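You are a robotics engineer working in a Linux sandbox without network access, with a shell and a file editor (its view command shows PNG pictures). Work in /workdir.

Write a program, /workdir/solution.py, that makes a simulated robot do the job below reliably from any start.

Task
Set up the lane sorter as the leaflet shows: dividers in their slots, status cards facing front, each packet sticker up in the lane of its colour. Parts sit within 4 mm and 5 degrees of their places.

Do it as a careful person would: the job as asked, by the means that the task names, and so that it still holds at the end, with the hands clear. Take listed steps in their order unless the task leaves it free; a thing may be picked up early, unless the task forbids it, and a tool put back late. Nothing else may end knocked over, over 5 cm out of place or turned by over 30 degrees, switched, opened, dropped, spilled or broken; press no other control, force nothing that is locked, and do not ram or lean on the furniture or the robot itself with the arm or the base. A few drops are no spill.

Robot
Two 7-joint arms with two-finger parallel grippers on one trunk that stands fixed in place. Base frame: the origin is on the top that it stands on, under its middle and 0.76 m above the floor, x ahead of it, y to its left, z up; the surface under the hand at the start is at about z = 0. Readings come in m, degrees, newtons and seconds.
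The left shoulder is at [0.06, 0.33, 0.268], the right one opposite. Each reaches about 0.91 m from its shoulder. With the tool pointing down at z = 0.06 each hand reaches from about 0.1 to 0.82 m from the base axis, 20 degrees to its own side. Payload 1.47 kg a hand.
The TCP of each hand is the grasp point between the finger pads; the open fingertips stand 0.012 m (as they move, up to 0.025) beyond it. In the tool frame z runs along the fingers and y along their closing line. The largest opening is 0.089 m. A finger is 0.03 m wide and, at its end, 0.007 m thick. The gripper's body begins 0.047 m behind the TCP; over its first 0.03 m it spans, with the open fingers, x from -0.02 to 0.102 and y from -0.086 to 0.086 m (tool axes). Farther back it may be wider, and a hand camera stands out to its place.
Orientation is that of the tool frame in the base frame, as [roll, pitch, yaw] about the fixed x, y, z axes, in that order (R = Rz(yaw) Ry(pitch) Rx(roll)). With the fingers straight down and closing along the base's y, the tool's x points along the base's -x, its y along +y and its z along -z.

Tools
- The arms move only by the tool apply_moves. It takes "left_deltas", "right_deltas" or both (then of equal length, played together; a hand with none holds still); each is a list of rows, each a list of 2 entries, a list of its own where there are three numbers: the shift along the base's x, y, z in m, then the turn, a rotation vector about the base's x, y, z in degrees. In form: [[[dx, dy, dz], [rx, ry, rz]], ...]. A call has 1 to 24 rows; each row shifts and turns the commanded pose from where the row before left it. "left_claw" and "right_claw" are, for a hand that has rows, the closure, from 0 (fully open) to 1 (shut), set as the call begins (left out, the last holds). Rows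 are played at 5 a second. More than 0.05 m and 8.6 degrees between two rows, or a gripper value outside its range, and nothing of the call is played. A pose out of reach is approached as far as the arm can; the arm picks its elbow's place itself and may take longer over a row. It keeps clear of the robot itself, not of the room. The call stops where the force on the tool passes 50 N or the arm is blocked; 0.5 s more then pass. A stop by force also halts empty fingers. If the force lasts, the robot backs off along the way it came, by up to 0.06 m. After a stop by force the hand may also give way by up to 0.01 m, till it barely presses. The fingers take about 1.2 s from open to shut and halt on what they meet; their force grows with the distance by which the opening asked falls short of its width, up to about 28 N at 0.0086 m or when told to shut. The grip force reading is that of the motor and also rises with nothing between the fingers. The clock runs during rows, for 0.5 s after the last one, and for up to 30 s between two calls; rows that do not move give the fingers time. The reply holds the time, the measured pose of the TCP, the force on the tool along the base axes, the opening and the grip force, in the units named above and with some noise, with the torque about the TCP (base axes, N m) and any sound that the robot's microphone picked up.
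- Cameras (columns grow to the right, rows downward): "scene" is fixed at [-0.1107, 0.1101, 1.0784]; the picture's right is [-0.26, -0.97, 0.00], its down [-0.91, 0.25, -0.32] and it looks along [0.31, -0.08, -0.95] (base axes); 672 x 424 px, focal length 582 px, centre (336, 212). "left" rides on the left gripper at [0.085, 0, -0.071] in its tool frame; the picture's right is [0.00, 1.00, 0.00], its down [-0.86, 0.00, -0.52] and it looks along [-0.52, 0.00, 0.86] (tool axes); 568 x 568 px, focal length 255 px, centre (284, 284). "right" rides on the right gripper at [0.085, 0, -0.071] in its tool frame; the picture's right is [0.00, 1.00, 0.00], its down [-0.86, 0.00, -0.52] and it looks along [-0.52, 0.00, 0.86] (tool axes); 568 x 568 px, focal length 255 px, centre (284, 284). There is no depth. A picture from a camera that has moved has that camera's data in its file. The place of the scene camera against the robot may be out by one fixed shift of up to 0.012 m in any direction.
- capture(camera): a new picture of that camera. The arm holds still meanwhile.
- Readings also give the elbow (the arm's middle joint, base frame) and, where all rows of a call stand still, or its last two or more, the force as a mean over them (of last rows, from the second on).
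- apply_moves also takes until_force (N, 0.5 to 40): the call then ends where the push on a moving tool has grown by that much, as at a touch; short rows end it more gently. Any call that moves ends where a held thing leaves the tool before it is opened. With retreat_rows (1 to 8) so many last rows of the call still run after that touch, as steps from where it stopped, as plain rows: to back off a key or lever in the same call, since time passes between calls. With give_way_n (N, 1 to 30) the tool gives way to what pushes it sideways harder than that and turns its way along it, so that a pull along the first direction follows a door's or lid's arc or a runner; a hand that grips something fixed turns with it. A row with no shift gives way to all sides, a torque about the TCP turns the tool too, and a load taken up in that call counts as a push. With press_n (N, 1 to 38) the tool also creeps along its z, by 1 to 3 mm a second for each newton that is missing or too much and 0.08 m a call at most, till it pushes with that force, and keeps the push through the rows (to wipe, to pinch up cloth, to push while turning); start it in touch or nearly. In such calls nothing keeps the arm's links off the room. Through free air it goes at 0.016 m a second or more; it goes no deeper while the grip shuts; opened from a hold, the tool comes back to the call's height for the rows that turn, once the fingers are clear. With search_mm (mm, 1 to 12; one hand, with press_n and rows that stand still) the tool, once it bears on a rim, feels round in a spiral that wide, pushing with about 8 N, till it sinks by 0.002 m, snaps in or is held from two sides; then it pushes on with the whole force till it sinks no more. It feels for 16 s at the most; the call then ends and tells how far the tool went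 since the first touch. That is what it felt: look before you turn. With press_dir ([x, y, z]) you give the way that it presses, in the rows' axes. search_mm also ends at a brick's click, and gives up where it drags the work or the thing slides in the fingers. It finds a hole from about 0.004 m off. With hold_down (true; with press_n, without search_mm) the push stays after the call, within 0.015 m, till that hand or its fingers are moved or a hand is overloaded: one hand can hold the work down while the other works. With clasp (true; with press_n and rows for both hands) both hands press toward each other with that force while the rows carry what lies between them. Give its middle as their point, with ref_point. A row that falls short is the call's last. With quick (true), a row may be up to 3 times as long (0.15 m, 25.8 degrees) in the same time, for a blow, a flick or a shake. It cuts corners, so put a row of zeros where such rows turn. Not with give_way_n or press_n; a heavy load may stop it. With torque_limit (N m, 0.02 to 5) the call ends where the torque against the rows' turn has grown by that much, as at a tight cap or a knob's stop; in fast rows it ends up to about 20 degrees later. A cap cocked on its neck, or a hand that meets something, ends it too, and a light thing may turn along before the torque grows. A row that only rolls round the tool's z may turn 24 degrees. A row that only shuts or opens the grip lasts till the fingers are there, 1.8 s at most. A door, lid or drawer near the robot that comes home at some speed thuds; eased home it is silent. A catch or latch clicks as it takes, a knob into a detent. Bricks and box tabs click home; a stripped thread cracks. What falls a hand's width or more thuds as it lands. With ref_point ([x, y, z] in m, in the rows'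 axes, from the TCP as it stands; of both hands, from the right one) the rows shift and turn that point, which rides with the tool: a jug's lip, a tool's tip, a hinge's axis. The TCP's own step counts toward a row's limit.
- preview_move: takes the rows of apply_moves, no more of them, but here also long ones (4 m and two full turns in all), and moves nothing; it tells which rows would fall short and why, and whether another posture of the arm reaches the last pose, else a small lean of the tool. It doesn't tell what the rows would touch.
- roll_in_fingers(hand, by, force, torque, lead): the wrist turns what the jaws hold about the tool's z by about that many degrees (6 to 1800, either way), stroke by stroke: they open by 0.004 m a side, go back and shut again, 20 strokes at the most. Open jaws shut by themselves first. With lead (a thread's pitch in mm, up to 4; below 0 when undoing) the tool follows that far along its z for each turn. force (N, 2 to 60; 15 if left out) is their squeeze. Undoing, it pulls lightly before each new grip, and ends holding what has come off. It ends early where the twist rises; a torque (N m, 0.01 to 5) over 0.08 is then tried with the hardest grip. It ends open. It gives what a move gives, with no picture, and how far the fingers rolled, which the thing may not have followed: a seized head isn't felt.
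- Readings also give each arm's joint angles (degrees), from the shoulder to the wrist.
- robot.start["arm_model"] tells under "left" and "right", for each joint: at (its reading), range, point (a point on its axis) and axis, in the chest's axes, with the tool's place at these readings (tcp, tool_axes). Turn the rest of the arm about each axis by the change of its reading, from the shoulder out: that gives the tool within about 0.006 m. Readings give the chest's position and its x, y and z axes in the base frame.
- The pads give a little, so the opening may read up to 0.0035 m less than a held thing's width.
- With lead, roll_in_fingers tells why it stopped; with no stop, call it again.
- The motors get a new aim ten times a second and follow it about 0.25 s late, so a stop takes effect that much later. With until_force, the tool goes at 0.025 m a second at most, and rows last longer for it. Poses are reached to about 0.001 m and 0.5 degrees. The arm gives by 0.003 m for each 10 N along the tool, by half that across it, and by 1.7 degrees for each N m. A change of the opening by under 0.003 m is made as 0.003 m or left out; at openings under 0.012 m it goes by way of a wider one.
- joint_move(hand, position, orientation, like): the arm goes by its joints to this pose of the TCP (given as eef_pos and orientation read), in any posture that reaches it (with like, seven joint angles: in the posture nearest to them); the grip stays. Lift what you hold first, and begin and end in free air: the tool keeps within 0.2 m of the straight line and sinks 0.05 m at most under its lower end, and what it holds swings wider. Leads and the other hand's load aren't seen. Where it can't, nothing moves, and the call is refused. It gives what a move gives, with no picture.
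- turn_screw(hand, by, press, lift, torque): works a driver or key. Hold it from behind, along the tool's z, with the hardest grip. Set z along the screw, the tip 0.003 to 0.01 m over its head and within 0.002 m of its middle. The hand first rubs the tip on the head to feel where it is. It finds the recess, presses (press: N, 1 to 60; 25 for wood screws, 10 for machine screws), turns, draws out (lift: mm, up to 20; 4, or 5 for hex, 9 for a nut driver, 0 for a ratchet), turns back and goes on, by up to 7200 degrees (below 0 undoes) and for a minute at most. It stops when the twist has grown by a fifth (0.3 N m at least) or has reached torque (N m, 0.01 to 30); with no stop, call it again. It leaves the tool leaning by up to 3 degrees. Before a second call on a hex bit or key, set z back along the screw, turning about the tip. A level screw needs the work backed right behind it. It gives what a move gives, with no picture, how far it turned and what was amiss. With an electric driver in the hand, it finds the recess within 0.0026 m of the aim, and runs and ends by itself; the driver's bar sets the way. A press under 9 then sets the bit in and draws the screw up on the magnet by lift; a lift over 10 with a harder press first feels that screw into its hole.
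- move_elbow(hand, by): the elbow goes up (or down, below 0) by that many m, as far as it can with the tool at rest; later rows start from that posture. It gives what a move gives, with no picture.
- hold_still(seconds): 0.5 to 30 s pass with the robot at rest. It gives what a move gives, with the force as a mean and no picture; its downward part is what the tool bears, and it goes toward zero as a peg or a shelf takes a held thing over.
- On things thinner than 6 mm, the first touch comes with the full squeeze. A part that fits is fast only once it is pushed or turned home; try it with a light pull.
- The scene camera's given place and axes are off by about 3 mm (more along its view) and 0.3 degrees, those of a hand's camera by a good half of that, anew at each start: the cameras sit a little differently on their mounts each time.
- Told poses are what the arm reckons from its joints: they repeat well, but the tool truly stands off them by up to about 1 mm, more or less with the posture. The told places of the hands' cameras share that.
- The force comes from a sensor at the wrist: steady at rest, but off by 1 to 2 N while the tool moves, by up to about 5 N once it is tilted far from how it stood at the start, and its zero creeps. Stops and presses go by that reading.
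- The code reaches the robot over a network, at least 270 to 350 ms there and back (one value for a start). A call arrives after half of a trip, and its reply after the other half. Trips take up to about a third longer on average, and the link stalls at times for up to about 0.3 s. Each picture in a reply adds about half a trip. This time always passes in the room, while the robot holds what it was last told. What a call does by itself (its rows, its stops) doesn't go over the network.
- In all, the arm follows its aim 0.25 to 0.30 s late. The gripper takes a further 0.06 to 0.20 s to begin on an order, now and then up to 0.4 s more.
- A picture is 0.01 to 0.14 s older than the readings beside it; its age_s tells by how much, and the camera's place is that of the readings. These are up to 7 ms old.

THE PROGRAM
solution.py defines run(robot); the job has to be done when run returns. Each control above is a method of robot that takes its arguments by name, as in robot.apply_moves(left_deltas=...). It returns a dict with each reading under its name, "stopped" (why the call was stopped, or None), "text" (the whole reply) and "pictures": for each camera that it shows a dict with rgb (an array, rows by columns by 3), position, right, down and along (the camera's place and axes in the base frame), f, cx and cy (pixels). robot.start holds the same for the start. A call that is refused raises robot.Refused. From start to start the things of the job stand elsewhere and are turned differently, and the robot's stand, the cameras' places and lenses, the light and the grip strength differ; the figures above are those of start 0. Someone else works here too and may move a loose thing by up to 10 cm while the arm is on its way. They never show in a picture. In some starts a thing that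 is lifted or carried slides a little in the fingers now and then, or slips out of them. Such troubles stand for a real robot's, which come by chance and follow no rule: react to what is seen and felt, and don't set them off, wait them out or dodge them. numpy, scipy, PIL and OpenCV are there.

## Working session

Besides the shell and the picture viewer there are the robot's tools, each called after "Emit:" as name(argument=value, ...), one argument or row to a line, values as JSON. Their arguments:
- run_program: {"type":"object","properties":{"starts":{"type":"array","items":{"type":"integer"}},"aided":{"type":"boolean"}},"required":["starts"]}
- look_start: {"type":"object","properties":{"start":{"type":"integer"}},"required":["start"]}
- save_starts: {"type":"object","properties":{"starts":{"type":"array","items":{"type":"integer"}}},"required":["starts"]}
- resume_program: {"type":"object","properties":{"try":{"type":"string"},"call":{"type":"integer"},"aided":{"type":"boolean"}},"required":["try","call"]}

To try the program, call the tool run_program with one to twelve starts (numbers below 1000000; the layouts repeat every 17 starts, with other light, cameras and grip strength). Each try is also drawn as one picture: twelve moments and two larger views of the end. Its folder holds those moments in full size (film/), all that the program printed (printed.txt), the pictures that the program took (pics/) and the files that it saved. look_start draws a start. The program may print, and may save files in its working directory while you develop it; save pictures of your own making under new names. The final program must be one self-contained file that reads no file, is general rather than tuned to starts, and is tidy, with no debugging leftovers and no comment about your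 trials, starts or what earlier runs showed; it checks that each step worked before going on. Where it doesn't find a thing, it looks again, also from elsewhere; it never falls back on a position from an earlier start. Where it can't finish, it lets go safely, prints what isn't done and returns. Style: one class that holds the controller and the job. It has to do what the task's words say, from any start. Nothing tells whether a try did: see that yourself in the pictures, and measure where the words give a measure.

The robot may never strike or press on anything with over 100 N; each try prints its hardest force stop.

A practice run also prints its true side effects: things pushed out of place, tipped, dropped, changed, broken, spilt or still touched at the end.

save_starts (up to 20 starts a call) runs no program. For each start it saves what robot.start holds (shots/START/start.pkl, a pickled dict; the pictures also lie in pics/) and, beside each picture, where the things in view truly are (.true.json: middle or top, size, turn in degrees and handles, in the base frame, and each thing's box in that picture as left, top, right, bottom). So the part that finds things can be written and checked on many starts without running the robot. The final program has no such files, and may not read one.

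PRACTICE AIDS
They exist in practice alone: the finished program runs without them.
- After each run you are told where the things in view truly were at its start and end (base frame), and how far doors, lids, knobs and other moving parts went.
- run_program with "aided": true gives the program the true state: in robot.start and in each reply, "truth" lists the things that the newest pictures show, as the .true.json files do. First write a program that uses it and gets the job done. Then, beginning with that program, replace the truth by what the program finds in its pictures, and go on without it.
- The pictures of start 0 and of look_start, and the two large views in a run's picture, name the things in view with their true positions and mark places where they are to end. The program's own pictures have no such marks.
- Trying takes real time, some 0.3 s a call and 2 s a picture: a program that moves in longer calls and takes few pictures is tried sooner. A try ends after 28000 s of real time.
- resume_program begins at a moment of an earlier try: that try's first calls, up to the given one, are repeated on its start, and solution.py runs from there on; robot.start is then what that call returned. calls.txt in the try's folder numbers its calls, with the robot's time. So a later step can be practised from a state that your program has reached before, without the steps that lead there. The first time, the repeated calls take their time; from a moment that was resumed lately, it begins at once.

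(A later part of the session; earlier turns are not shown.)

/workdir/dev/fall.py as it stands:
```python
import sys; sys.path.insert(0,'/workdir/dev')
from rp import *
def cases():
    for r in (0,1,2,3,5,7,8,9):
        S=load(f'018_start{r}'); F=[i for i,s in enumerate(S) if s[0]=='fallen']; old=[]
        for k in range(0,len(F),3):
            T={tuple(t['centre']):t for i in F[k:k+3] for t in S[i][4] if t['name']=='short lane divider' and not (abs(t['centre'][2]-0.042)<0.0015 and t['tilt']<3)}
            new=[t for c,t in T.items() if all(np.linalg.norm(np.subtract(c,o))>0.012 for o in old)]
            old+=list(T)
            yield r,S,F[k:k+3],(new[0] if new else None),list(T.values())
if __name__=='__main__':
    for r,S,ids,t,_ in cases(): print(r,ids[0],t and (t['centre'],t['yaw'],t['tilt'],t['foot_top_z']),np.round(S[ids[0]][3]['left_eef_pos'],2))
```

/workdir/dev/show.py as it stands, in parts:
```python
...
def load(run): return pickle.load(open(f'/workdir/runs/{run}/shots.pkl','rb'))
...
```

View /workdir/runs/042_start14/film.png

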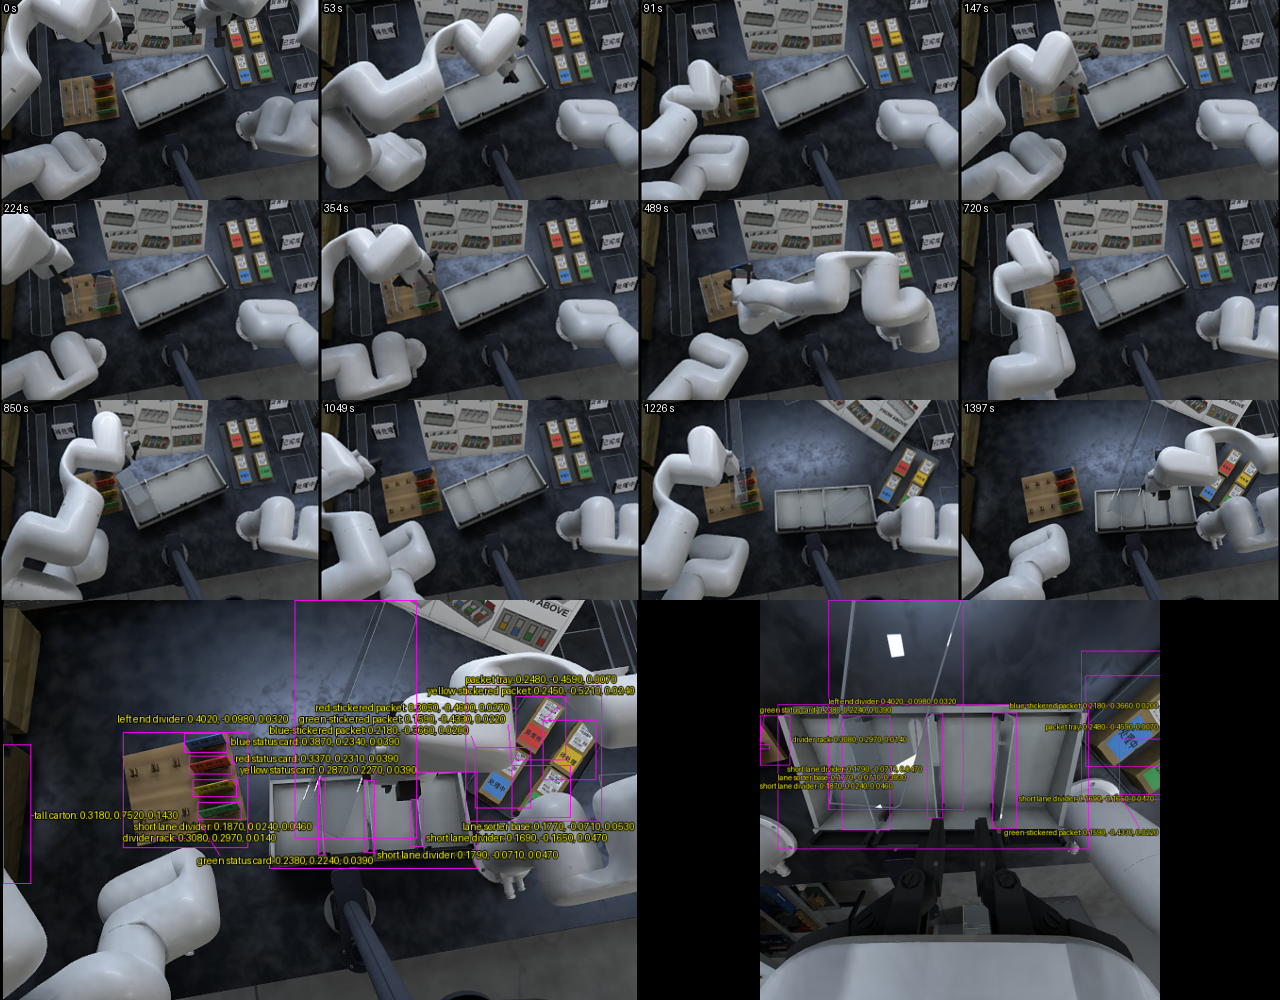

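```bash
cd /workdir; awk -F'[][ ]' '$2>=633 && $2<=655' runs/042_start14/log.txt | sed 's/  */ /g' | cut -c1-210 | grep "fit #"; python - <<'E'
import json,glob
for f in sorted(glob.glob('shots/*/pics/*scene.true.json'))[:20]:
    T=json.load(open(f))
    T=T if isinstance(T,list) else T.get('things',T)
    print(f.split('/')[1],[(t['name'][:12],[round(x*1000) for x in t['centre']],[round(x*1000) for x in t['size']],round(t['yaw'])) for t in T if 'end div' in t['name'] or 'rack' in t['name'] or 'tray' in t['name']])
E
cat dev/drop2.py
```

```text
[635 958s] fit #95 rack 0.87 d [ 1.3 -6.1 0. 0.3 0. 0. ] err [-0.5 -0.2 3.9] 0.3
[635 958s] fit #95 rack 0.76 d [-1.7 0.7 0. 2.3 0. 0. ] err [0.5 0.2 3.9] -179.7
[635 958s] fit #95 rack 0.20 d [19.2 5.9 0. 6.4 0. 0. ] err [74.3 -0.1 3.9] 0.4
[635 958s] fit #95 rack 0.14 d [ -9.8 -12. 0. -14.9 0. 0. ] err [14.3 0.9 3.9] 9.1
[635 958s] fit #95 rack 0.08 d [-2. 13.1 0. 5.7 0. 0. ] err [-4.1 23.2 3.9] 79.7
[639 966s] fit #96 rack 0.70 d [0.4 0.3 0. 0.1 0. 0. ] err [-0. 0.2 3.9] 0.3
[639 966s] fit #96 red card 1.00 d [-0.8 0.4 0. 0.2 0. 0. ] err [ 0.2 0.1 -0. ] 0.5
[639 966s] fit #96 green card 1.00 d [-0.4 0.8 0. -0.1 0. 0. ] err [-0.1 0. -0. ] 0.3
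[639 966s] fit #96 blue card 0.95 d [-0.9 -2.2 0. 0.2 0. 0. ] err [ 0. -1.8 -0. ] 0.6
[639 966s] fit #96 yellow card 0.96 d [-0.7 0.4 0. -0. 0. 0. ] err [ 0.5 0.3 -0. ] 0.3
[639 966s] fit #96 divider 3 0.07 d [8.1 6.2 0. 0.3 0. 0. ] err [ 98.4 342.9 -5.5] 170.6
[639 966s] fit #96 divider 3 0.01 d [ -1.3 -10.3 0. -4.6 0. 0. ] err [ 64.2 287.9 -5.5] 165.7
[639 966s] fit #96 divider 3 0.04 d [ 0. -6.4 0. -0.3 0. 0. ] err [ 87.1 241.3 -5.5] 170.0
[643 970s] fit #97 rack 0.53 d [-0.2 0.2 0. -0. 0. 0. ] err [-0.2 0.4 3.9] 0.3
[643 970s] fit #97 red card 1.00 d [-0.6 0.4 0. 0.3 0. 0. ] err [ 0.2 0.3 -0. ] 0.6
[643 970s] fit #97 green card 1.00 d [-0. 0.9 0. 0.3 0. 0. ] err [ 0. 0.2 -0. ] 0.6
[643 970s] fit #97 blue card 0.90 d [-0.7 0. 0. 0.3 0. 0. ] err [ 0. 0.7 -0. ] 0.6
[643 970s] fit #97 yellow card 0.93 d [-0.5 0.3 0. 0.2 0. 0. ] err [ 0.5 0.4 -0. ] 0.5
[643 970s] fit #97 divider 3 0.06 d [ 22.6 -15.1 0. -2.7 0. 0. ] err [ 95.5 327.2 -5.5] 167.6
[643 970s] fit #97 divider 3 0.02 d [-3. -9.9 0. -1.6 0. 0. ] err [ 77.1 284.8 -5.5] 168.7
[643 970s] fit #97 divider 3 0.09 d [ 1.5 -0.7 0. 0. 0. 0. ] err [ 89.9 246.6 -5.5] 170.3
[647 976s] fit #98 rack 0.69 d [-0.2 -1.4 0. -0.1 0. 0. ] err [-0.4 -1. 3.9] 0.2
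[647 976s] fit #98 red card 1.00 d [0.2 1.8 0. 0.1 0. 0. ] err [ 0.7 0.3 -0. ] 0.3
[647 976s] fit #98 green card 1.00 d [0.3 2.1 0. 0.3 0. 0. ] err [ 0.1 0.2 -0. ] 0.5
[647 976s] fit #98 blue card 1.00 d [ 0.2 1.4 0. -0.2 0. 0. ] err [ 0.6 0.6 -0. ] 0.0
[647 976s] fit #98 yellow card 1.00 d [-0.6 2.3 0. 0.1 0. 0. ] err [ 0.1 1. -0. ] 0.3
[647 976s] fit #98 divider 3 0.62 d [-0. -0.4 0. -4.8 0. 0. ] err [ 59.1 341.9 -5.5] 165.4
[653 982s] fit #99 divider 3 0.08 d [2.1 3.7 0. 4.8 0. 3.4] err [ 90.2 336.4 -25.5] 170.3
0 [('divider rack', [300, 316, 14], [230, 200, 27], -90), ('left end div', [445, 494, 45], [45, 560, 90], -91)]
1 [('packet tray', [326, -387, 7], [190, 310, 14], -91), ('divider rack', [258, 316, 14], [230, 200, 27], -89)]
11 [('divider rack', [290, 310, 14], [230, 200, 27], -90)]
12 [('divider rack', [340, 260, 14], [230, 200, 27], -90), ('packet tray', [338, -430, 7], [190, 310, 14], -97)]
13 [('divider rack', [340, 360, 14], [230, 200, 27], -90), ('left end div', [495, 544, 45], [45, 560, 90], -91)]
14 [('divider rack', [290, 310, 14], [230, 200, 27], -90), ('packet tray', [379, -389, 7], [190, 310, 14], -89)]
15 [('left end div', [495, 594, 45], [45, 560, 90], -91), ('divider rack', [323, 409, 14], [230, 200, 27], -89)]
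16 [('divider rack', [340, 360, 14], [230, 200, 27], -90), ('packet tray', [389, -340, 7], [190, 310, 14], -92), ('left end div', [495, 544, 45], [45, 560, 90], -91)]
2 [('packet tray', [377, -483, 7], [190, 310, 14], -87), ('divider rack', [272, 213, 14], [230, 200, 27], -91)]
3 [('divider rack', [340, 410, 14], [230, 200, 27], -90), ('left end div', [495, 594, 45], [45, 560, 90], -91)]
4 [('divider rack', [380, 263, 14], [230, 200, 27], -91), ('left end div', [495, 444, 45], [45, 560, 90], -91), ('packet tray', [407, -428, 7], [190, 310, 14], -90)]
5 [('divider rack', [340, 360, 14], [230, 200, 27], -90), ('left end div', [495, 544, 45], [45, 560, 90], -91)]
6 [('divider rack', [290, 310, 14], [230, 200, 27], -90), ('left end div', [445, 494, 45], [45, 560, 90], -91)]
7 [('divider rack', [340, 310, 14], [230, 200, 27], -90), ('left end div', [495, 494, 45], [45, 560, 90], -91)]
8 [('divider rack', [340, 368, 14], [230, 200, 27], -90), ('packet tray', [332, -341, 7], [190, 310, 14], -89)]
9 [('divider rack', [340, 360, 14], [230, 200, 27], -90), ('left end div', [495, 544, 45], [45, 560, 90], -91)]

class Drop(Dev):
    LO, HI = 0.55, 1.0
    def place(s, h, part):
        if part.kind == 'divider' and part.name not in s.dropped:
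            s.dropped.add(part.name); rng = s.rng
            a = s.level(h.local, CARRY_Z); b = s.level(s.base.local @ part.seat @ part.grip, CARRY_Z); f = rng.uniform(s.LO, s.HI)
            sa = s.stance(h, a, h.joints[6]); sb = s.stance(h, b, h.joints[6]); g = s.pose(*(sa + f * (sb - sa)))
            s.travel(h, g); s.move(h, g @ s.pose(0, 0, 0, 0, rng.uniform(-20, 20), rng.uniform(-10, 10)))
            s.log('DROP', part.name, round(f, 2)); s.move(h, s.pose(y=-0.03) @ g, opening=0.03)
        super().place(h, part)
    def grasp(s, hand, part, span):
        try: super().grasp(hand, part, span)
        finally:
            if span > 0.06 or s.other(hand).load is not None: s.look(hand)
    def hand_over(s, giver, part):
        t = super().hand_over(giver, part); v = s.look(t); s.log('  in hand', s.terr(part, v.truth)); return t
    def run(s):
        s.rng = np.random.default_rng(int(s.robot.start['pictures']['left']['rgb'].sum()) + SEED); s.dropped = set()
        try:
            s.prepare()
            for d in s.dividers: s.install(d)
            s.robot.capture(camera='scene'); s.parts = s.dividers; s.final(s.robot.truth)
        except RuntimeError as e: print('Stopped', e)
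        except Exception:
            s.log(traceback.format_exc()); print(traceback.format_exc()[-600:])
        finally:
            pickle.dump(s.shots, open('shots.pkl', 'wb'))


SEED = 0


def run(robot):
    Drop(robot).run()
```

```bash
cd /workdir; awk -F'[][ ]' '$2>=463 && $2<=545' runs/042_start11/log.txt | sed 's/  */ /g' | cut -c1-210 | grep -v "fit #" | grep -v "search " | head -70; cat dev/rp.py; ls runs/042_start11/pics | head -5
```

```text
[463 721s] fallen #75 0.73 [-51.6 284.8 1.4] [23.6 0. 90. ] err [-0.7 -0.6 0.9]
[463 721s] > take_up left divider 3
[465 721s] way 30 ('left', 'open', 79, array([ 24., 151., 11.]), array([51., 0., -0.]))
[467 731s] go l [260. 151. 220. 51. 0. -0.] off [ 0.3 0.4 -0.6] gap 88.7 F [ 0.5 -0.1 0. ] q [131 -93 -49 146 -56 114 -26] ez 0.29 [28 52] 
[468 733s] go l [ 24. 151. 220. 51. 0. -0.] off [-0.6 -0.3 0.4] gap 88.7 F [ 0.6 0. -0.1] q [147 -77 -30 161 -29 93 8] ez 0.38 [30 45] 
[469 734s] go l [ 24. 151. 161. 51. 0. -0.] off [-0.2 0.3 0.3] gap 78.8 F [ 0.4 0. -0.1] q [143 -78 -37 170 -36 86 8] ez 0.37 [30 47] 
[471 743s] go l [ 24. 151. 11. 51. 0. -0.] off [ 0.8 -1.1 7.9] gap 71.5 F [ 1.9 1.4 10.2] q [145 -62 -80 180 -80 62 16] ez 0.42 [29 43] stopped in row 7 (left hand): the force on the tool changed by as much 
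[472 744s] go l [ 25. 150. 23. 51. 0. -0.] off [-0.5 1. -3. ] gap 79.3 F [ 0.4 -0.2 -0.6] q [145 -62 -79 180 -79 62 16] ez 0.41 [29 43] 
[473 745s] go l [ 24. 151. 20. 51. 0. -0.] off [ 0.1 -0.4 1. ] gap 65.3 F [ 1.4 -0.7 2.9] q [145 -62 -79 180 -79 62 16] ez 0.41 [29 43] 
[476 750s] go l [ 24. 151. 81. 51. 0. -0.] off [ 0.4 0.3 -0.2] gap 64.8 F [ 0.1 -0.2 -0.7] q [140 -76 -58 179 -58 76 10] ez 0.37 [30 47] 
[476 750s] > hand_over left divider 3
[478 752s] go l [ 25. 151. 220. 51. 0. -0.] off [ 0. 0. -0.4] gap 64.8 F [ 0.3 -0.2 -1.1] q [152 -80 -32 161 -32 96 12] ez 0.36 [32 43] 
[479 754s] go l [260. 151. 220. 51. 0. -0.] off [-0.1 0.2 -0.1] gap 64.8 F [ 0.2 -0.3 -0.6] q [135 -98 -48 146 -58 119 -23] ez 0.26 [29 51] 
[480 757s] go l [340. 0. 270. 0. 0. -45.] off [-0.3 -0.8 0.3] gap 64.8 F [ 0.5 0.1 -0.7] q [ 128 -102 -64 144 -77 70 -88] ez 0.23 [27 53] 
[482 760s] go r [ 390. -145. 387. -180. 0. -45.] off [-0.7 0.1 0.2] gap 28.0 F [ 0.7 -0.2 0.4] q [ 5 -29 -1 129 45 80 -5] ez 0.55 [ -3 -33] 
[484 767s] go r [ 390. -39. 282. -180. 0. -45.] off [ -0.1 -14. 14. ] gap 28.0 F [ 0.5 -0.8 0.6] q [ 11 -23 10 139 56 59 -8] ez 0.56 [ 0 -33] stopped in row 5 (right hand): the force on the tool changed by as m
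[485 769s] go r [ 390. -160. 401. -180. 0. -46.] off [-0.4 0.2 -0.7] gap 28.0 F [ 0.8 -0.1 0.3] q [ 5 -29 -3 127 44 83 -5] ez 0.55 [ -3 -34] 
[485 769s] ! hand_over the other hand met something
[485 769s] ! take_up the other hand met something
[485 769s] > put_back left
[488 780s] go l [260. 424. 220. 360. 0. 0.] off [ 1.5 0. -0.9] gap 64.8 F [ 0.5 -0.2 -0.6] q [ 0 -57 -20 159 -17 77 173] ez 0.47 [-15 34] 
[489 782s] go l [239. 424. 220. 360. 0. 0.] off [ 0.4 -0.7 0. ] gap 64.8 F [ 0.7 -0.2 -0.6] q [ -6 -62 -16 161 -15 80 169] ez 0.45 [-17 32] 
[490 783s] go l [239. 424. 102. 360. 0. 0.] off [-0.1 0.8 -0.5] gap 64.8 F [ 0.5 -0.3 -0.5] q [-19 -51 -13 178 -12 53 160] ez 0.49 [-12 27] 
[491 787s] go l [239. 424. 36. 360. -0. 0.] off [ 0. -0.4 10.6] gap 53.2 F [ 0.5 -0.2 -0.3] q [-12 -37 -27 181 -28 36 169] ez 0.53 [-7 32] stopped in row 12 (left hand): the held thing left the tool; the comma 
[491 787s] > put_back right
[493 790s] go r [ 300. -500. 400. -170. 0. 0.] off [0.4 0.6 0.7] gap 28.0 F [0.6 0.3 0.3] q [ -7 -36 -18 118 -10 96 -32] ez 0.54 [ -7 -33] 
[493 790s] > seek left rack
[495 793s] go l [239. 424. 220. 360. 0. 0.] off [-0.5 -0.4 -0.4] gap 53.2 F [ 0.7 0. -0.4] q [-16 -60 -9 161 -8 79 161] ez 0.46 [-16 27] 
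[496 794s] go l [260. 424. 220. 360. 0. 0.] off [ 1.1 0.3 -0.3] gap 53.2 F [ 0.5 -0.5 -0.1] q [-18 -54 -6 159 -5 75 160] ez 0.48 [-13 27] 
[498 804s] go l [290. 309. 340. 20. 0. 0.] off [ 0.2 -1.5 0.8] gap 53.2 F [ 0.4 -0.4 -0.4] q [ 98 -82 -32 132 -39 121 -91] ez 0.36 [12 60] 
[502 812s] go l [291. 269. 220. 180. 0. 0.] off [-0.6 -0.5 0.6] gap 53.2 F [ 0.4 -0.1 -0.2] q [ 52 -57 -29 156 -24 78 40] ez 0.47 [-5 51] 
[504 814s] > take_stock 
[506 816s] go l [291. 329. 220. 150. 0. 0.] off [-0.4 -0.6 0.2] gap 53.2 F [ 0.4 -0.7 0. ] q [ 53 -67 -38 155 -34 87 8] ez 0.42 [-6 55] 
[508 818s] > take_stock 
[510 821s] go l [291. 230. 220. 90. 0. 0.] off [-0.1 0.3 0.1] gap 53.2 F [ 0.5 -0.2 -0.3] q [ 80 -65 -42 152 -37 86 -28] ez 0.43 [ 5 57] 
[512 823s] > take_stock 
[512 823s] > check left divider 3
[514 828s] go l [260. -9. 220. 207. 0. 0.] off [-0.2 -0.8 0. ] gap 53.2 F [ 0.4 -0.4 -0.1] q [ 78 -14 -18 132 -5 62 90] ez 0.56 [ 7 35] 
[515 829s] go l [216. -9. 220. 207. 0. 0.] off [-0.3 -0.2 0. ] gap 53.2 F [ 0.3 -0.3 -0.2] q [ 79 -19 -13 137 -5 61 96] ez 0.56 [ 6 37] 
[517 830s] > is_seated divider 3 
[517 830s] < is_seated False
[517 830s] < check False
[517 830s] > find_fallen left divider 3
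[519 832s] go l [260. -9. 220. 207. -0. 0.] off [-0.1 0.4 0. ] gap 53.2 F [ 0.4 -0.4 -0.3] q [ 80 -15 -19 133 -5 61 90] ez 0.56 [ 7 36] 
[520 837s] go l [290. 439. 250. 210. 0. 0.] off [ 0.6 -0.7 1.1] gap 88.7 F [ 0.4 -0.5 -0.4] q [ 44 -72 -43 146 -41 98 51] ez 0.39 [-10 54] 
[524 843s] go l [290. 439. 250. 120. 0. 0.] off [-0.1 0. -1.6] gap 88.7 F [ 0.5 -0.5 -0.3] q [ 64 -90 -44 144 -50 116 -23] ez 0.30 [-3 60] 
[528 848s] go l [290. 439. 250. 30. 0. 0.] off [-2.1 4.2 3.3] gap 88.7 F [ 0.4 -0.4 -0.3] q [ 68 -95 -42 143 -52 121 -59] ez 0.28 [-1 61] stopped in row 7 (left hand): the arm was blocked (forearm on somethin 
[528 848s] > change_posture left
[529 850s] go l [288. 443. 300. 82. -1. -1.] off [-0.5 0. 0.3] gap 88.7 F [ 0.6 -0.5 -0.4] q [ 71 -89 -37 136 -47 122 -58] ez 0.32 [ 0 61] 
[531 854s] go l [290. 439. 250. 30. 0. 0.] off [-0.1 -0.3 -0.5] gap 88.7 F [ 0.5 -0.4 -0.2] q [ -2 -48 -18 150 -14 77 -161] ez 0.50 [-12 33] 
[533 855s] fallen #84 0.83 [271.3 398.5 16.5] [-26.8 0. 61.9] err [ 0.9 0.6 -0. ]
[533 855s] > take_up left divider 3
[533 855s] way 0 None
[533 855s] > drag_clear left divider 3
[535 855s] way 60 ('left', 'open', 0, array([293., 437., 43.]), array([180., 0., 0.]))
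[537 870s] go l [293. 437. 220. 180. 0. 0.] off [ 0.9 0.3 -1.1] gap 88.7 F [ 0.3 -0.4 -0.2] q [-40 -45 13 154 10 70 -34] ez 0.51 [-6 21] 
[538 871s] go l [293. 437. 189. 180. 0. 0.] off [-0.4 -0.9 0. ] gap 14.7 F [ 0.6 -0.4 -0.5] q [-39 -44 14 159 10 64 -34] ez 0.51 [-6 21] 
[539 872s] go l [292. 436. 189. 180. 0. -0.] off [0.1 0.2 0.5] gap 0.0 F [ 0.4 -0.5 -0.2] q [-39 -44 14 159 10 64 -34] ez 0.51 [-6 21] 
[541 880s] go l [293. 437. 39. 180. 0. 0.] off [-0.7 -0.6 5.6] gap 0.0 F [ 0.3 -0.3 0.9] q [-39 -19 18 172 13 27 -34] ez 0.56 [ 3 28] stopped in row 7 (left hand): the force on the tool changed by as much 
[542 884s] go l [299. 476. 44. 180. 0. -0.] off [ 0.5 -0.7 -17.6] gap 0.0 F [ 0.4 -1. -0.1] q [-46 -9 16 167 7 21 -36] ez 0.57 [ 7 32] 
[543 886s] go l [300. 475. 220. 180. 0. 0.] off [-0.5 0.4 -0.3] gap 0.0 F [ 0.4 -0.3 -0.4] q [-44 -40 11 152 8 67 -38] ez 0.53 [-3 22] 
[543 886s] ! take_up it needed more room
[543 886s] > put_back left
[543 886s] > put_back right
[543 886s] > seek left rack
[545 892s] go l [293. 309. 340. 20. 0. 0.] off [ 0.7 1.2 -0.4] gap 0.0 F [ 0.4 -0.6 -0.4] q [ 10 -48 -3 137 -2 91 -152] ez 0.50 [-12 36] 
"""replay helper for Dev logs"""
import sys; sys.path.insert(0,"/workdir/dev")
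from off import *
def restore(j,S,i,nxt=False):
    """state as it was when shot i was taken (nxt: as of the next shot, for things not held)"""
    st,m=S[i][5]; by={t.name:t for t in (j.base,j.rack,j.leaflet,*j.parts)}; by['left']=j.left; by['right']=j.right
    for n,(p,l,seat,done) in st.items():
        t=by[n]; t.parent=None if p is None else by[p]; t.local=l
        if seat is not None: t.seat=seat; t.done=done
    j.left.mount,j.right.mount=m[0].copy(),m[1].copy(); j.left.load=j.right.load=None
    return view(j,S[i]),by
def show(run,items,out='/workdir/view/a.png',cols=2,sc=1.4,fit=None):
    S=load(run); j=job(S); ims=[]
    for it in items:
        i,names=it[0],it[1]
        v,by=restore(j,S,i); th=[by[n] for n in names]; t=''
        if len(it)>2: t=f'{j.fit(th[0],v,*it[2:]):.2f}'
        ims.append(tag(draw(j,v,th,sc),f'{i} {t}'))
    sheet(ims,out,cols)
TN=lambda n:('lane sorter base' if n == 'sorter base' else 'divider rack' if n == 'rack' else 'short lane divider' if 'divider' in n else n.replace(' card', ' status card').replace(' packet', '-stickered packet'))
def terr(j,thing,T):
    P=j.where(thing); c=[t for t in T or [] if t['name']==TN(thing.name)]
    if not c: return np.full(4,np.nan)
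    mid=j.carry(P,(thing.corners.min(0)+thing.corners.max(0))/2)
    t=min(c,key=lambda t:np.linalg.norm(np.subtract(t['centre'],mid)))
    return np.r_[(mid-t['centre'])@P[:3,:3]*1000,(j.angles(P)[0]-t['yaw']-90+180)%360-180].round(1)
def crop(j,v,t,half=70,sc=5,things=None,at=None):
    im=draw(j,v,things if things is not None else [t],sc); p=j.carry(j.where(t),(t.corners.min(0)+t.corners.max(0))/2 if at is None else np.array(at))
    c=j.project(v,p)*sc; h=int(half*sc); x=int(np.clip(568*sc-c[0],h,568*sc-h)); y=int(np.clip(480*sc-c[1],h,480*sc-h)); return np.ascontiguousarray(im[y-h:y+h,x-h:x+h])
000_left.json
000_left.png
000_right.json
000_right.png
000_scene.json
```

```bash
cd /workdir; cp dev/core.py dev/core_v6.py; cat dev/ed.py; cat dev/fal4.py; grep -B1 -A0 "> place right" runs/027_start6[234]/log.txt | grep " go " | sed 's/  */ /g' | cut -c1-170 | head -12;  grep -B2 "> place right" runs/027_start62/log.txt | grep " go " | sed 's/  */ /g' | cut -c1-170 | head -12; cat runs/027*/log.txt | grep -o "ez [0-9.]*" | sort | uniq -c; ls runs | sed 's/_.*//' | uniq | tr '\n' ' '; ls runs/*/shots.pkl | wc -l; df -h /workdir | tail -1
```

```text
P='/workdir/dev/core.py'
s=open(P).read()
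def rep(a,b,n=1):
    global s
    assert s.count(a)==n,(a,s.count(a)); s=s.replace(a,b)
def between(a,b,new):
    global s
    i=s.index(a); k=s.index(b,i+1); s=s[:i]+new+s[k:]
def save(): open(P,'w').write(s)
from fall import *
def setup(S,ids):
    j=job(S); vs=[restore(j,S,i)[0] for i in ids]
    for d in j.dividers:
        if d.local is not None and d.parent is not j.rack: d.local=None
    return j,vs
if __name__=='__main__':
  for r,S,ids,t,T in cases():
    j,vs=setup(S,ids); t0=time.time(); d=j.dividers[0]
    P,sc=j.search_fallen(d,vs,np.array(S[ids[0]][3]['left_eef_pos'][:2])); c=P[:3,3]
    n=min(T,key=lambda t:np.linalg.norm(c-t['centre']))
    d.parent,d.local=None,P@np.linalg.inv(d.middle); j.plan=lambda h,g:(None,True); j.use=lambda h:None
    w=j.best_way(j.left,j.ways_up(d))
    w=f'span {w.span*1000:.0f} open {w.opening*1000:.0f} {j.angles(w.goal).round()}' if w else 'NO ROOM'
    print(r,ids[0],f'{sc:.2f}',((c-n['centre'])*1000).round(1),'new' if n is t else 'old',f"tilt {abs(j.angles(P)[2]):.0f}/{min(n['tilt'],180-n['tilt'])}",w,f'{time.time()-t0:.1f}s',flush=True)
runs/027_start62/log.txt-[316 428s] go r [ 396. -344. 84. -4. 0. 0.] off [-0.4 0. -0.4] gap 47.1 F [-0.1 0.4 -1.2] q [ 30 -12 -34 155 -12 36 -170] ez 0.56 [ 5 -36] 
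runs/027_start62/log.txt-[347 471s] go r [ 391. -431. 84. -4. 0. 0.] off [-0.2 0.4 -0.8] gap 51.1 F [-0.1 0.2 -1.7] q [ 56 -30 -76 151 -42 46 -162] ez 0.53 [ 2 -47] 
runs/027_start62/log.txt-[384 524s] go r [ 235. -418. 84. -4. 0. -0.] off [ 0.7 -0.5 -0.1] gap 53.2 F [ 0.1 0.4 -1.2] q [ 27 -89 -67 174 -68 91 -154] ez 0.29 [-18 -50] 
runs/027_start62/log.txt-[418 567s] go r [ 260. -334. 81. -4. 0. 0.] off [ 0.1 -0.5 -0.5] gap 49.2 F [ 0. 0.6 -0.7] q [ 42 -69 -59 176 -58 71 -138] ez 0.40 [-10 -53] 
runs/027_start63/log.txt-[325 416s] go r [ 421. -397. 84. -7. -0. -0.] off [-0.2 0.1 0. ] gap 47.3 F [ 0.2 0.5 -0.9] q [ 73 -41 -84 145 -54 54 -144] ez 0.49 [ 5 -52] 
runs/027_start63/log.txt-[358 458s] go r [ 409. -482. 84. -7. 0. 0.] off [0.3 0. 0. ] gap 51.3 F [-0.1 0.4 -1.3] q [ 66 -53 -86 141 -62 64 -152] ez 0.45 [ 1 -56] 
runs/027_start63/log.txt-[395 517s] go r [ 256. -462. 82. -367. 0. 0.] off [-1.1 -0.4 0.2] gap 53.0 F [-0.3 0.5 -2. ] q [-41 -34 8 174 7 41 148] ez 0.54 [ -2 -24] 
runs/027_start63/log.txt-[428 564s] go r [ 266. -378. 81. -7. -0. 0.] off [0.4 0.2 0.1] gap 49.3 F [ 0. 0.3 -1.3] q [ 46 -91 -71 171 -71 94 -135] ez 0.28 [-10 -57] 
runs/027_start64/log.txt-[392 518s] go r [ 445. -299. 84. -1. 0. 0.] off [-0.8 0. 0. ] gap 46.8 F [ 0.5 -0.3 -1. ] q [ 10 -1 -5 145 0 36 -174] ez 0.56 [ 10 -32] 
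runs/027_start64/log.txt-[425 567s] go r [ 443. -385. 83. -361. 0. -0.] off [-0.4 1.1 0.4] gap 50.8 F [ 0.2 0.1 -1.5] q [-36 -1 28 145 1 36 172] ez 0.56 [ 10 -33] 
runs/027_start64/log.txt-[462 619s] go r [ 287. -383. 83. -1. -0. 0.] off [-0.2 0.2 -0.1] gap 52.8 F [-0.3 0.1 -1.7] q [ 51 -88 -72 167 -72 91 -140] ez 0.30 [ -8 -58] 
runs/027_start64/log.txt-[505 669s] go r [ 287. -385. 83. -1. 0. -0.] off [-0.3 0.3 0.3] gap 53.2 F [-0.2 0.2 -1.4] q [ 51 -88 -72 167 -72 92 -140] ez 0.29 [ -8 -59] 
[315 427s] go r [ 396. -344. 49. -4. 0. 0.] off [0. 0. 0.1] gap 47.1 F [-0.1 0.3 0.1] q [ 33 -4 -36 156 -5 28 -175] ez 0.56 [ 9 -34] 
[316 428s] go r [ 396. -344. 84. -4. 0. 0.] off [-0.4 0. -0.4] gap 47.1 F [-0.1 0.4 -1.2] q [ 30 -12 -34 155 -12 36 -170] ez 0.56 [ 5 -36] 
[346 469s] go r [ 390. -431. 49. -4. 0. -0.] off [0.1 0. 0.2] gap 51.1 F [-0.1 0.3 0.2] q [ 67 -25 -89 152 -44 38 -161] ez 0.53 [ 5 -46] 
[347 471s] go r [ 391. -431. 84. -4. 0. 0.] off [-0.2 0.4 -0.8] gap 51.1 F [-0.1 0.2 -1.7] q [ 56 -30 -76 151 -42 46 -162] ez 0.53 [ 2 -47] 
[383 522s] go r [ 235. -419. 48. -4. 0. 0.] off [0. 0.1 0.2] gap 53.2 F [-0.7 1.2 0.7] q [ 25 -86 -78 176 -78 87 -154] ez 0.30 [-18 -49] 
[384 524s] go r [ 235. -418. 84. -4. 0. -0.] off [ 0.7 -0.5 -0.1] gap 53.2 F [ 0.1 0.4 -1.2] q [ 27 -89 -67 174 -68 91 -154] ez 0.29 [-18 -50] 
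[417 566s] go r [ 260. -334. 46. -4. 0. -0.] off [0. 0.1 0.1] gap 49.2 F [-0.3 0.4 0.2] q [ 44 -60 -69 177 -67 62 -136] ez 0.43 [ -8 -53] 
[418 567s] go r [ 260. -334. 81. -4. 0. 0.] off [ 0.1 -0.5 -0.5] gap 49.2 F [ 0. 0.6 -0.7] q [ 42 -69 -59 176 -58 71 -138] ez 0.40 [-10 -53] 
      4 ez 0.24
      6 ez 0.25
      2 ez 0.26
      1 ez 0.27
      5 ez 0.28
     12 ez 0.29
     12 ez 0.30
      2 ez 0.31
      1 ez 0.32
     11 ez 0.33
     15 ez 0.34
     11 ez 0.35
      4 ez 0.36
      8 ez 0.37
     12 ez 0.38
     12 ez 0.39
     28 ez 0.40
     24 ez 0.41
     24 ez 0.42
     24 ez 0.43
     13 ez 0.44
     33 ez 0.45
     25 ez 0.46
     36 ez 0.47
     37 ez 0.48
     44 ez 0.49
     44 ez 0.50
     68 ez 0.51
     69 ez 0.52
    151 ez 0.53
    161 ez 0.54
    208 ez 0.55
    552 ez 0.56
     68 ez 0.57
002 003 004 005 006 007 008 009 010 011 012 013 014 015 016 017 018 019 020 021 022 023 024 025 026 027 028 029 030 031 032 033 034 035 036 037 038 039 040 041 042 26
/dev/vda        252G  3.5G   78G   5% /
```

```bash
cd /workdir; python - <<'E'
import json,glob,pickle,collections
import numpy as np
D=collections.defaultdict(dict)
for f in sorted(glob.glob('shots/*/pics/*.true.json')):
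    T=json.load(open(f)); T=T if isinstance(T,list) else T.get('things',T)
    for t in T:
        if 'centre' in t: D[t['name']][f.split('/')[1]]=t
for f in sorted(glob.glob('runs/027*/shots.pkl')):
    S=pickle.load(open(f,'rb'))
    for s in S:
        for t in s[4] or []:
            if 'centre' in t: D[t['name']].setdefault(f,t)
for n,d in D.items():
    c=np.array([t['centre'] for t in d.values()])*1000; sz=np.array([t['size'] for t in d.values()])*1000
    print(n,len(d),c.min(0).round(),c.max(0).round(),sz.max(0).round())
E
cat runs/027*/log.txt | grep "go l" | grep -o "ez [0-9.]*" | sort | uniq -c | head -12; ls runs/*/shots.pkl | tr '\n' ' '; cat dev/fall.py | head -40
```

```text
lane sorter base 16 [ 199. -149.   53.] [364.  71.  53.] [396. 178. 105.]
short lane divider 16 [258. 218.  42.] [380. 415.  42.] [  3. 158.  65.]
yellow status card 16 [234. 145.  39.] [353. 342.  39.] [78.  2. 60.]
blue status card 16 [334. 144.  39.] [453. 342.  39.] [78.  2. 60.]
green status card 16 [184. 146.  39.] [303. 342.  39.] [78.  2. 60.]
red status card 16 [284. 144.  39.] [403. 342.  39.] [78.  2. 60.]
yellow-stickered packet 16 [ 390. -522.   24.] [ 484. -339.   24.] [ 52. 124.  40.]
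blue-stickered packet 16 [ 238. -444.   20.] [ 329. -235.   20.] [ 50. 130.  31.]
green-stickered packet 16 [ 235. -530.   22.] [ 328. -321.   22.] [ 54. 120.  35.]
red-stickered packet 16 [ 393. -436.   27.] [ 485. -254.   27.] [ 48. 126.  46.]
lane sorter leaflet 16 [ 504. -121.  133.] [598.  65. 133.] [420. 193. 265.]
divider rack 16 [258. 213.  14.] [380. 410.  14.] [230. 200.  27.]
status card 9 [602. 279.  33.] [652. 479.  33.] [90. 68.  1.]
left end divider 10 [445. 444.  45.] [495. 594.  45.] [ 45. 560.  90.]
packet tray 7 [ 326. -483.    7.] [ 407. -340.    7.] [190. 310.  14.]
crumpled green bag 1 [ 740. -334.   30.] [ 740. -334.   30.] [190. 112.  60.]
pending sign stand 1 [663. 377.  26.] [663. 377.  26.] [104. 176.  52.]
tall carton 1 [367. 845. 143.] [367. 845. 143.] [250. 272. 285.]
      2 ez 0.33
      1 ez 0.34
      2 ez 0.35
      3 ez 0.37
      5 ez 0.38
      5 ez 0.39
      8 ez 0.40
      5 ez 0.41
      7 ez 0.42
     14 ez 0.43
      7 ez 0.44
     15 ez 0.45
runs/003_start0/shots.pkl runs/004_start0/shots.pkl runs/005_start0/shots.pkl runs/006_start0/shots.pkl runs/007_start3/shots.pkl runs/007_start7/shots.pkl runs/008_start13/shots.pkl runs/010_start13/shots.pkl runs/013_start43/shots.pkl runs/018_start0/shots.pkl runs/018_start1/shots.pkl runs/018_start2/shots.pkl runs/018_start3/shots.pkl runs/018_start5/shots.pkl runs/018_start7/shots.pkl runs/018_start8/shots.pkl runs/018_start9/shots.pkl runs/022_start4/shots.pkl runs/023_start5/shots.pkl runs/025_start9/shots.pkl runs/030_start62/shots.pkl runs/032_start62/shots.pkl runs/035_start63/shots.pkl runs/040_start62/shots.pkl runs/042_start11/shots.pkl runs/042_start14/shots.pkl import sys; sys.path.insert(0,'/workdir/dev')
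from rp import *
def cases():
    for r in (0,1,2,3,5,7,8,9):
        S=load(f'018_start{r}'); F=[i for i,s in enumerate(S) if s[0]=='fallen']; old=[]
        for k in range(0,len(F),3):
            T={tuple(t['centre']):t for i in F[k:k+3] for t in S[i][4] if t['name']=='short lane divider' and not (abs(t['centre'][2]-0.042)<0.0015 and t['tilt']<3)}
            new=[t for c,t in T.items() if all(np.linalg.norm(np.subtract(c,o))>0.012 for o in old)]
            old+=list(T)
            yield r,S,F[k:k+3],(new[0] if new else None),list(T.values())
if __name__=='__main__':
    for r,S,ids,t,_ in cases(): print(r,ids[0],t and (t['centre'],t['yaw'],t['tilt'],t['foot_top_z']),np.round(S[ids[0]][3]['left_eef_pos'],2))
```

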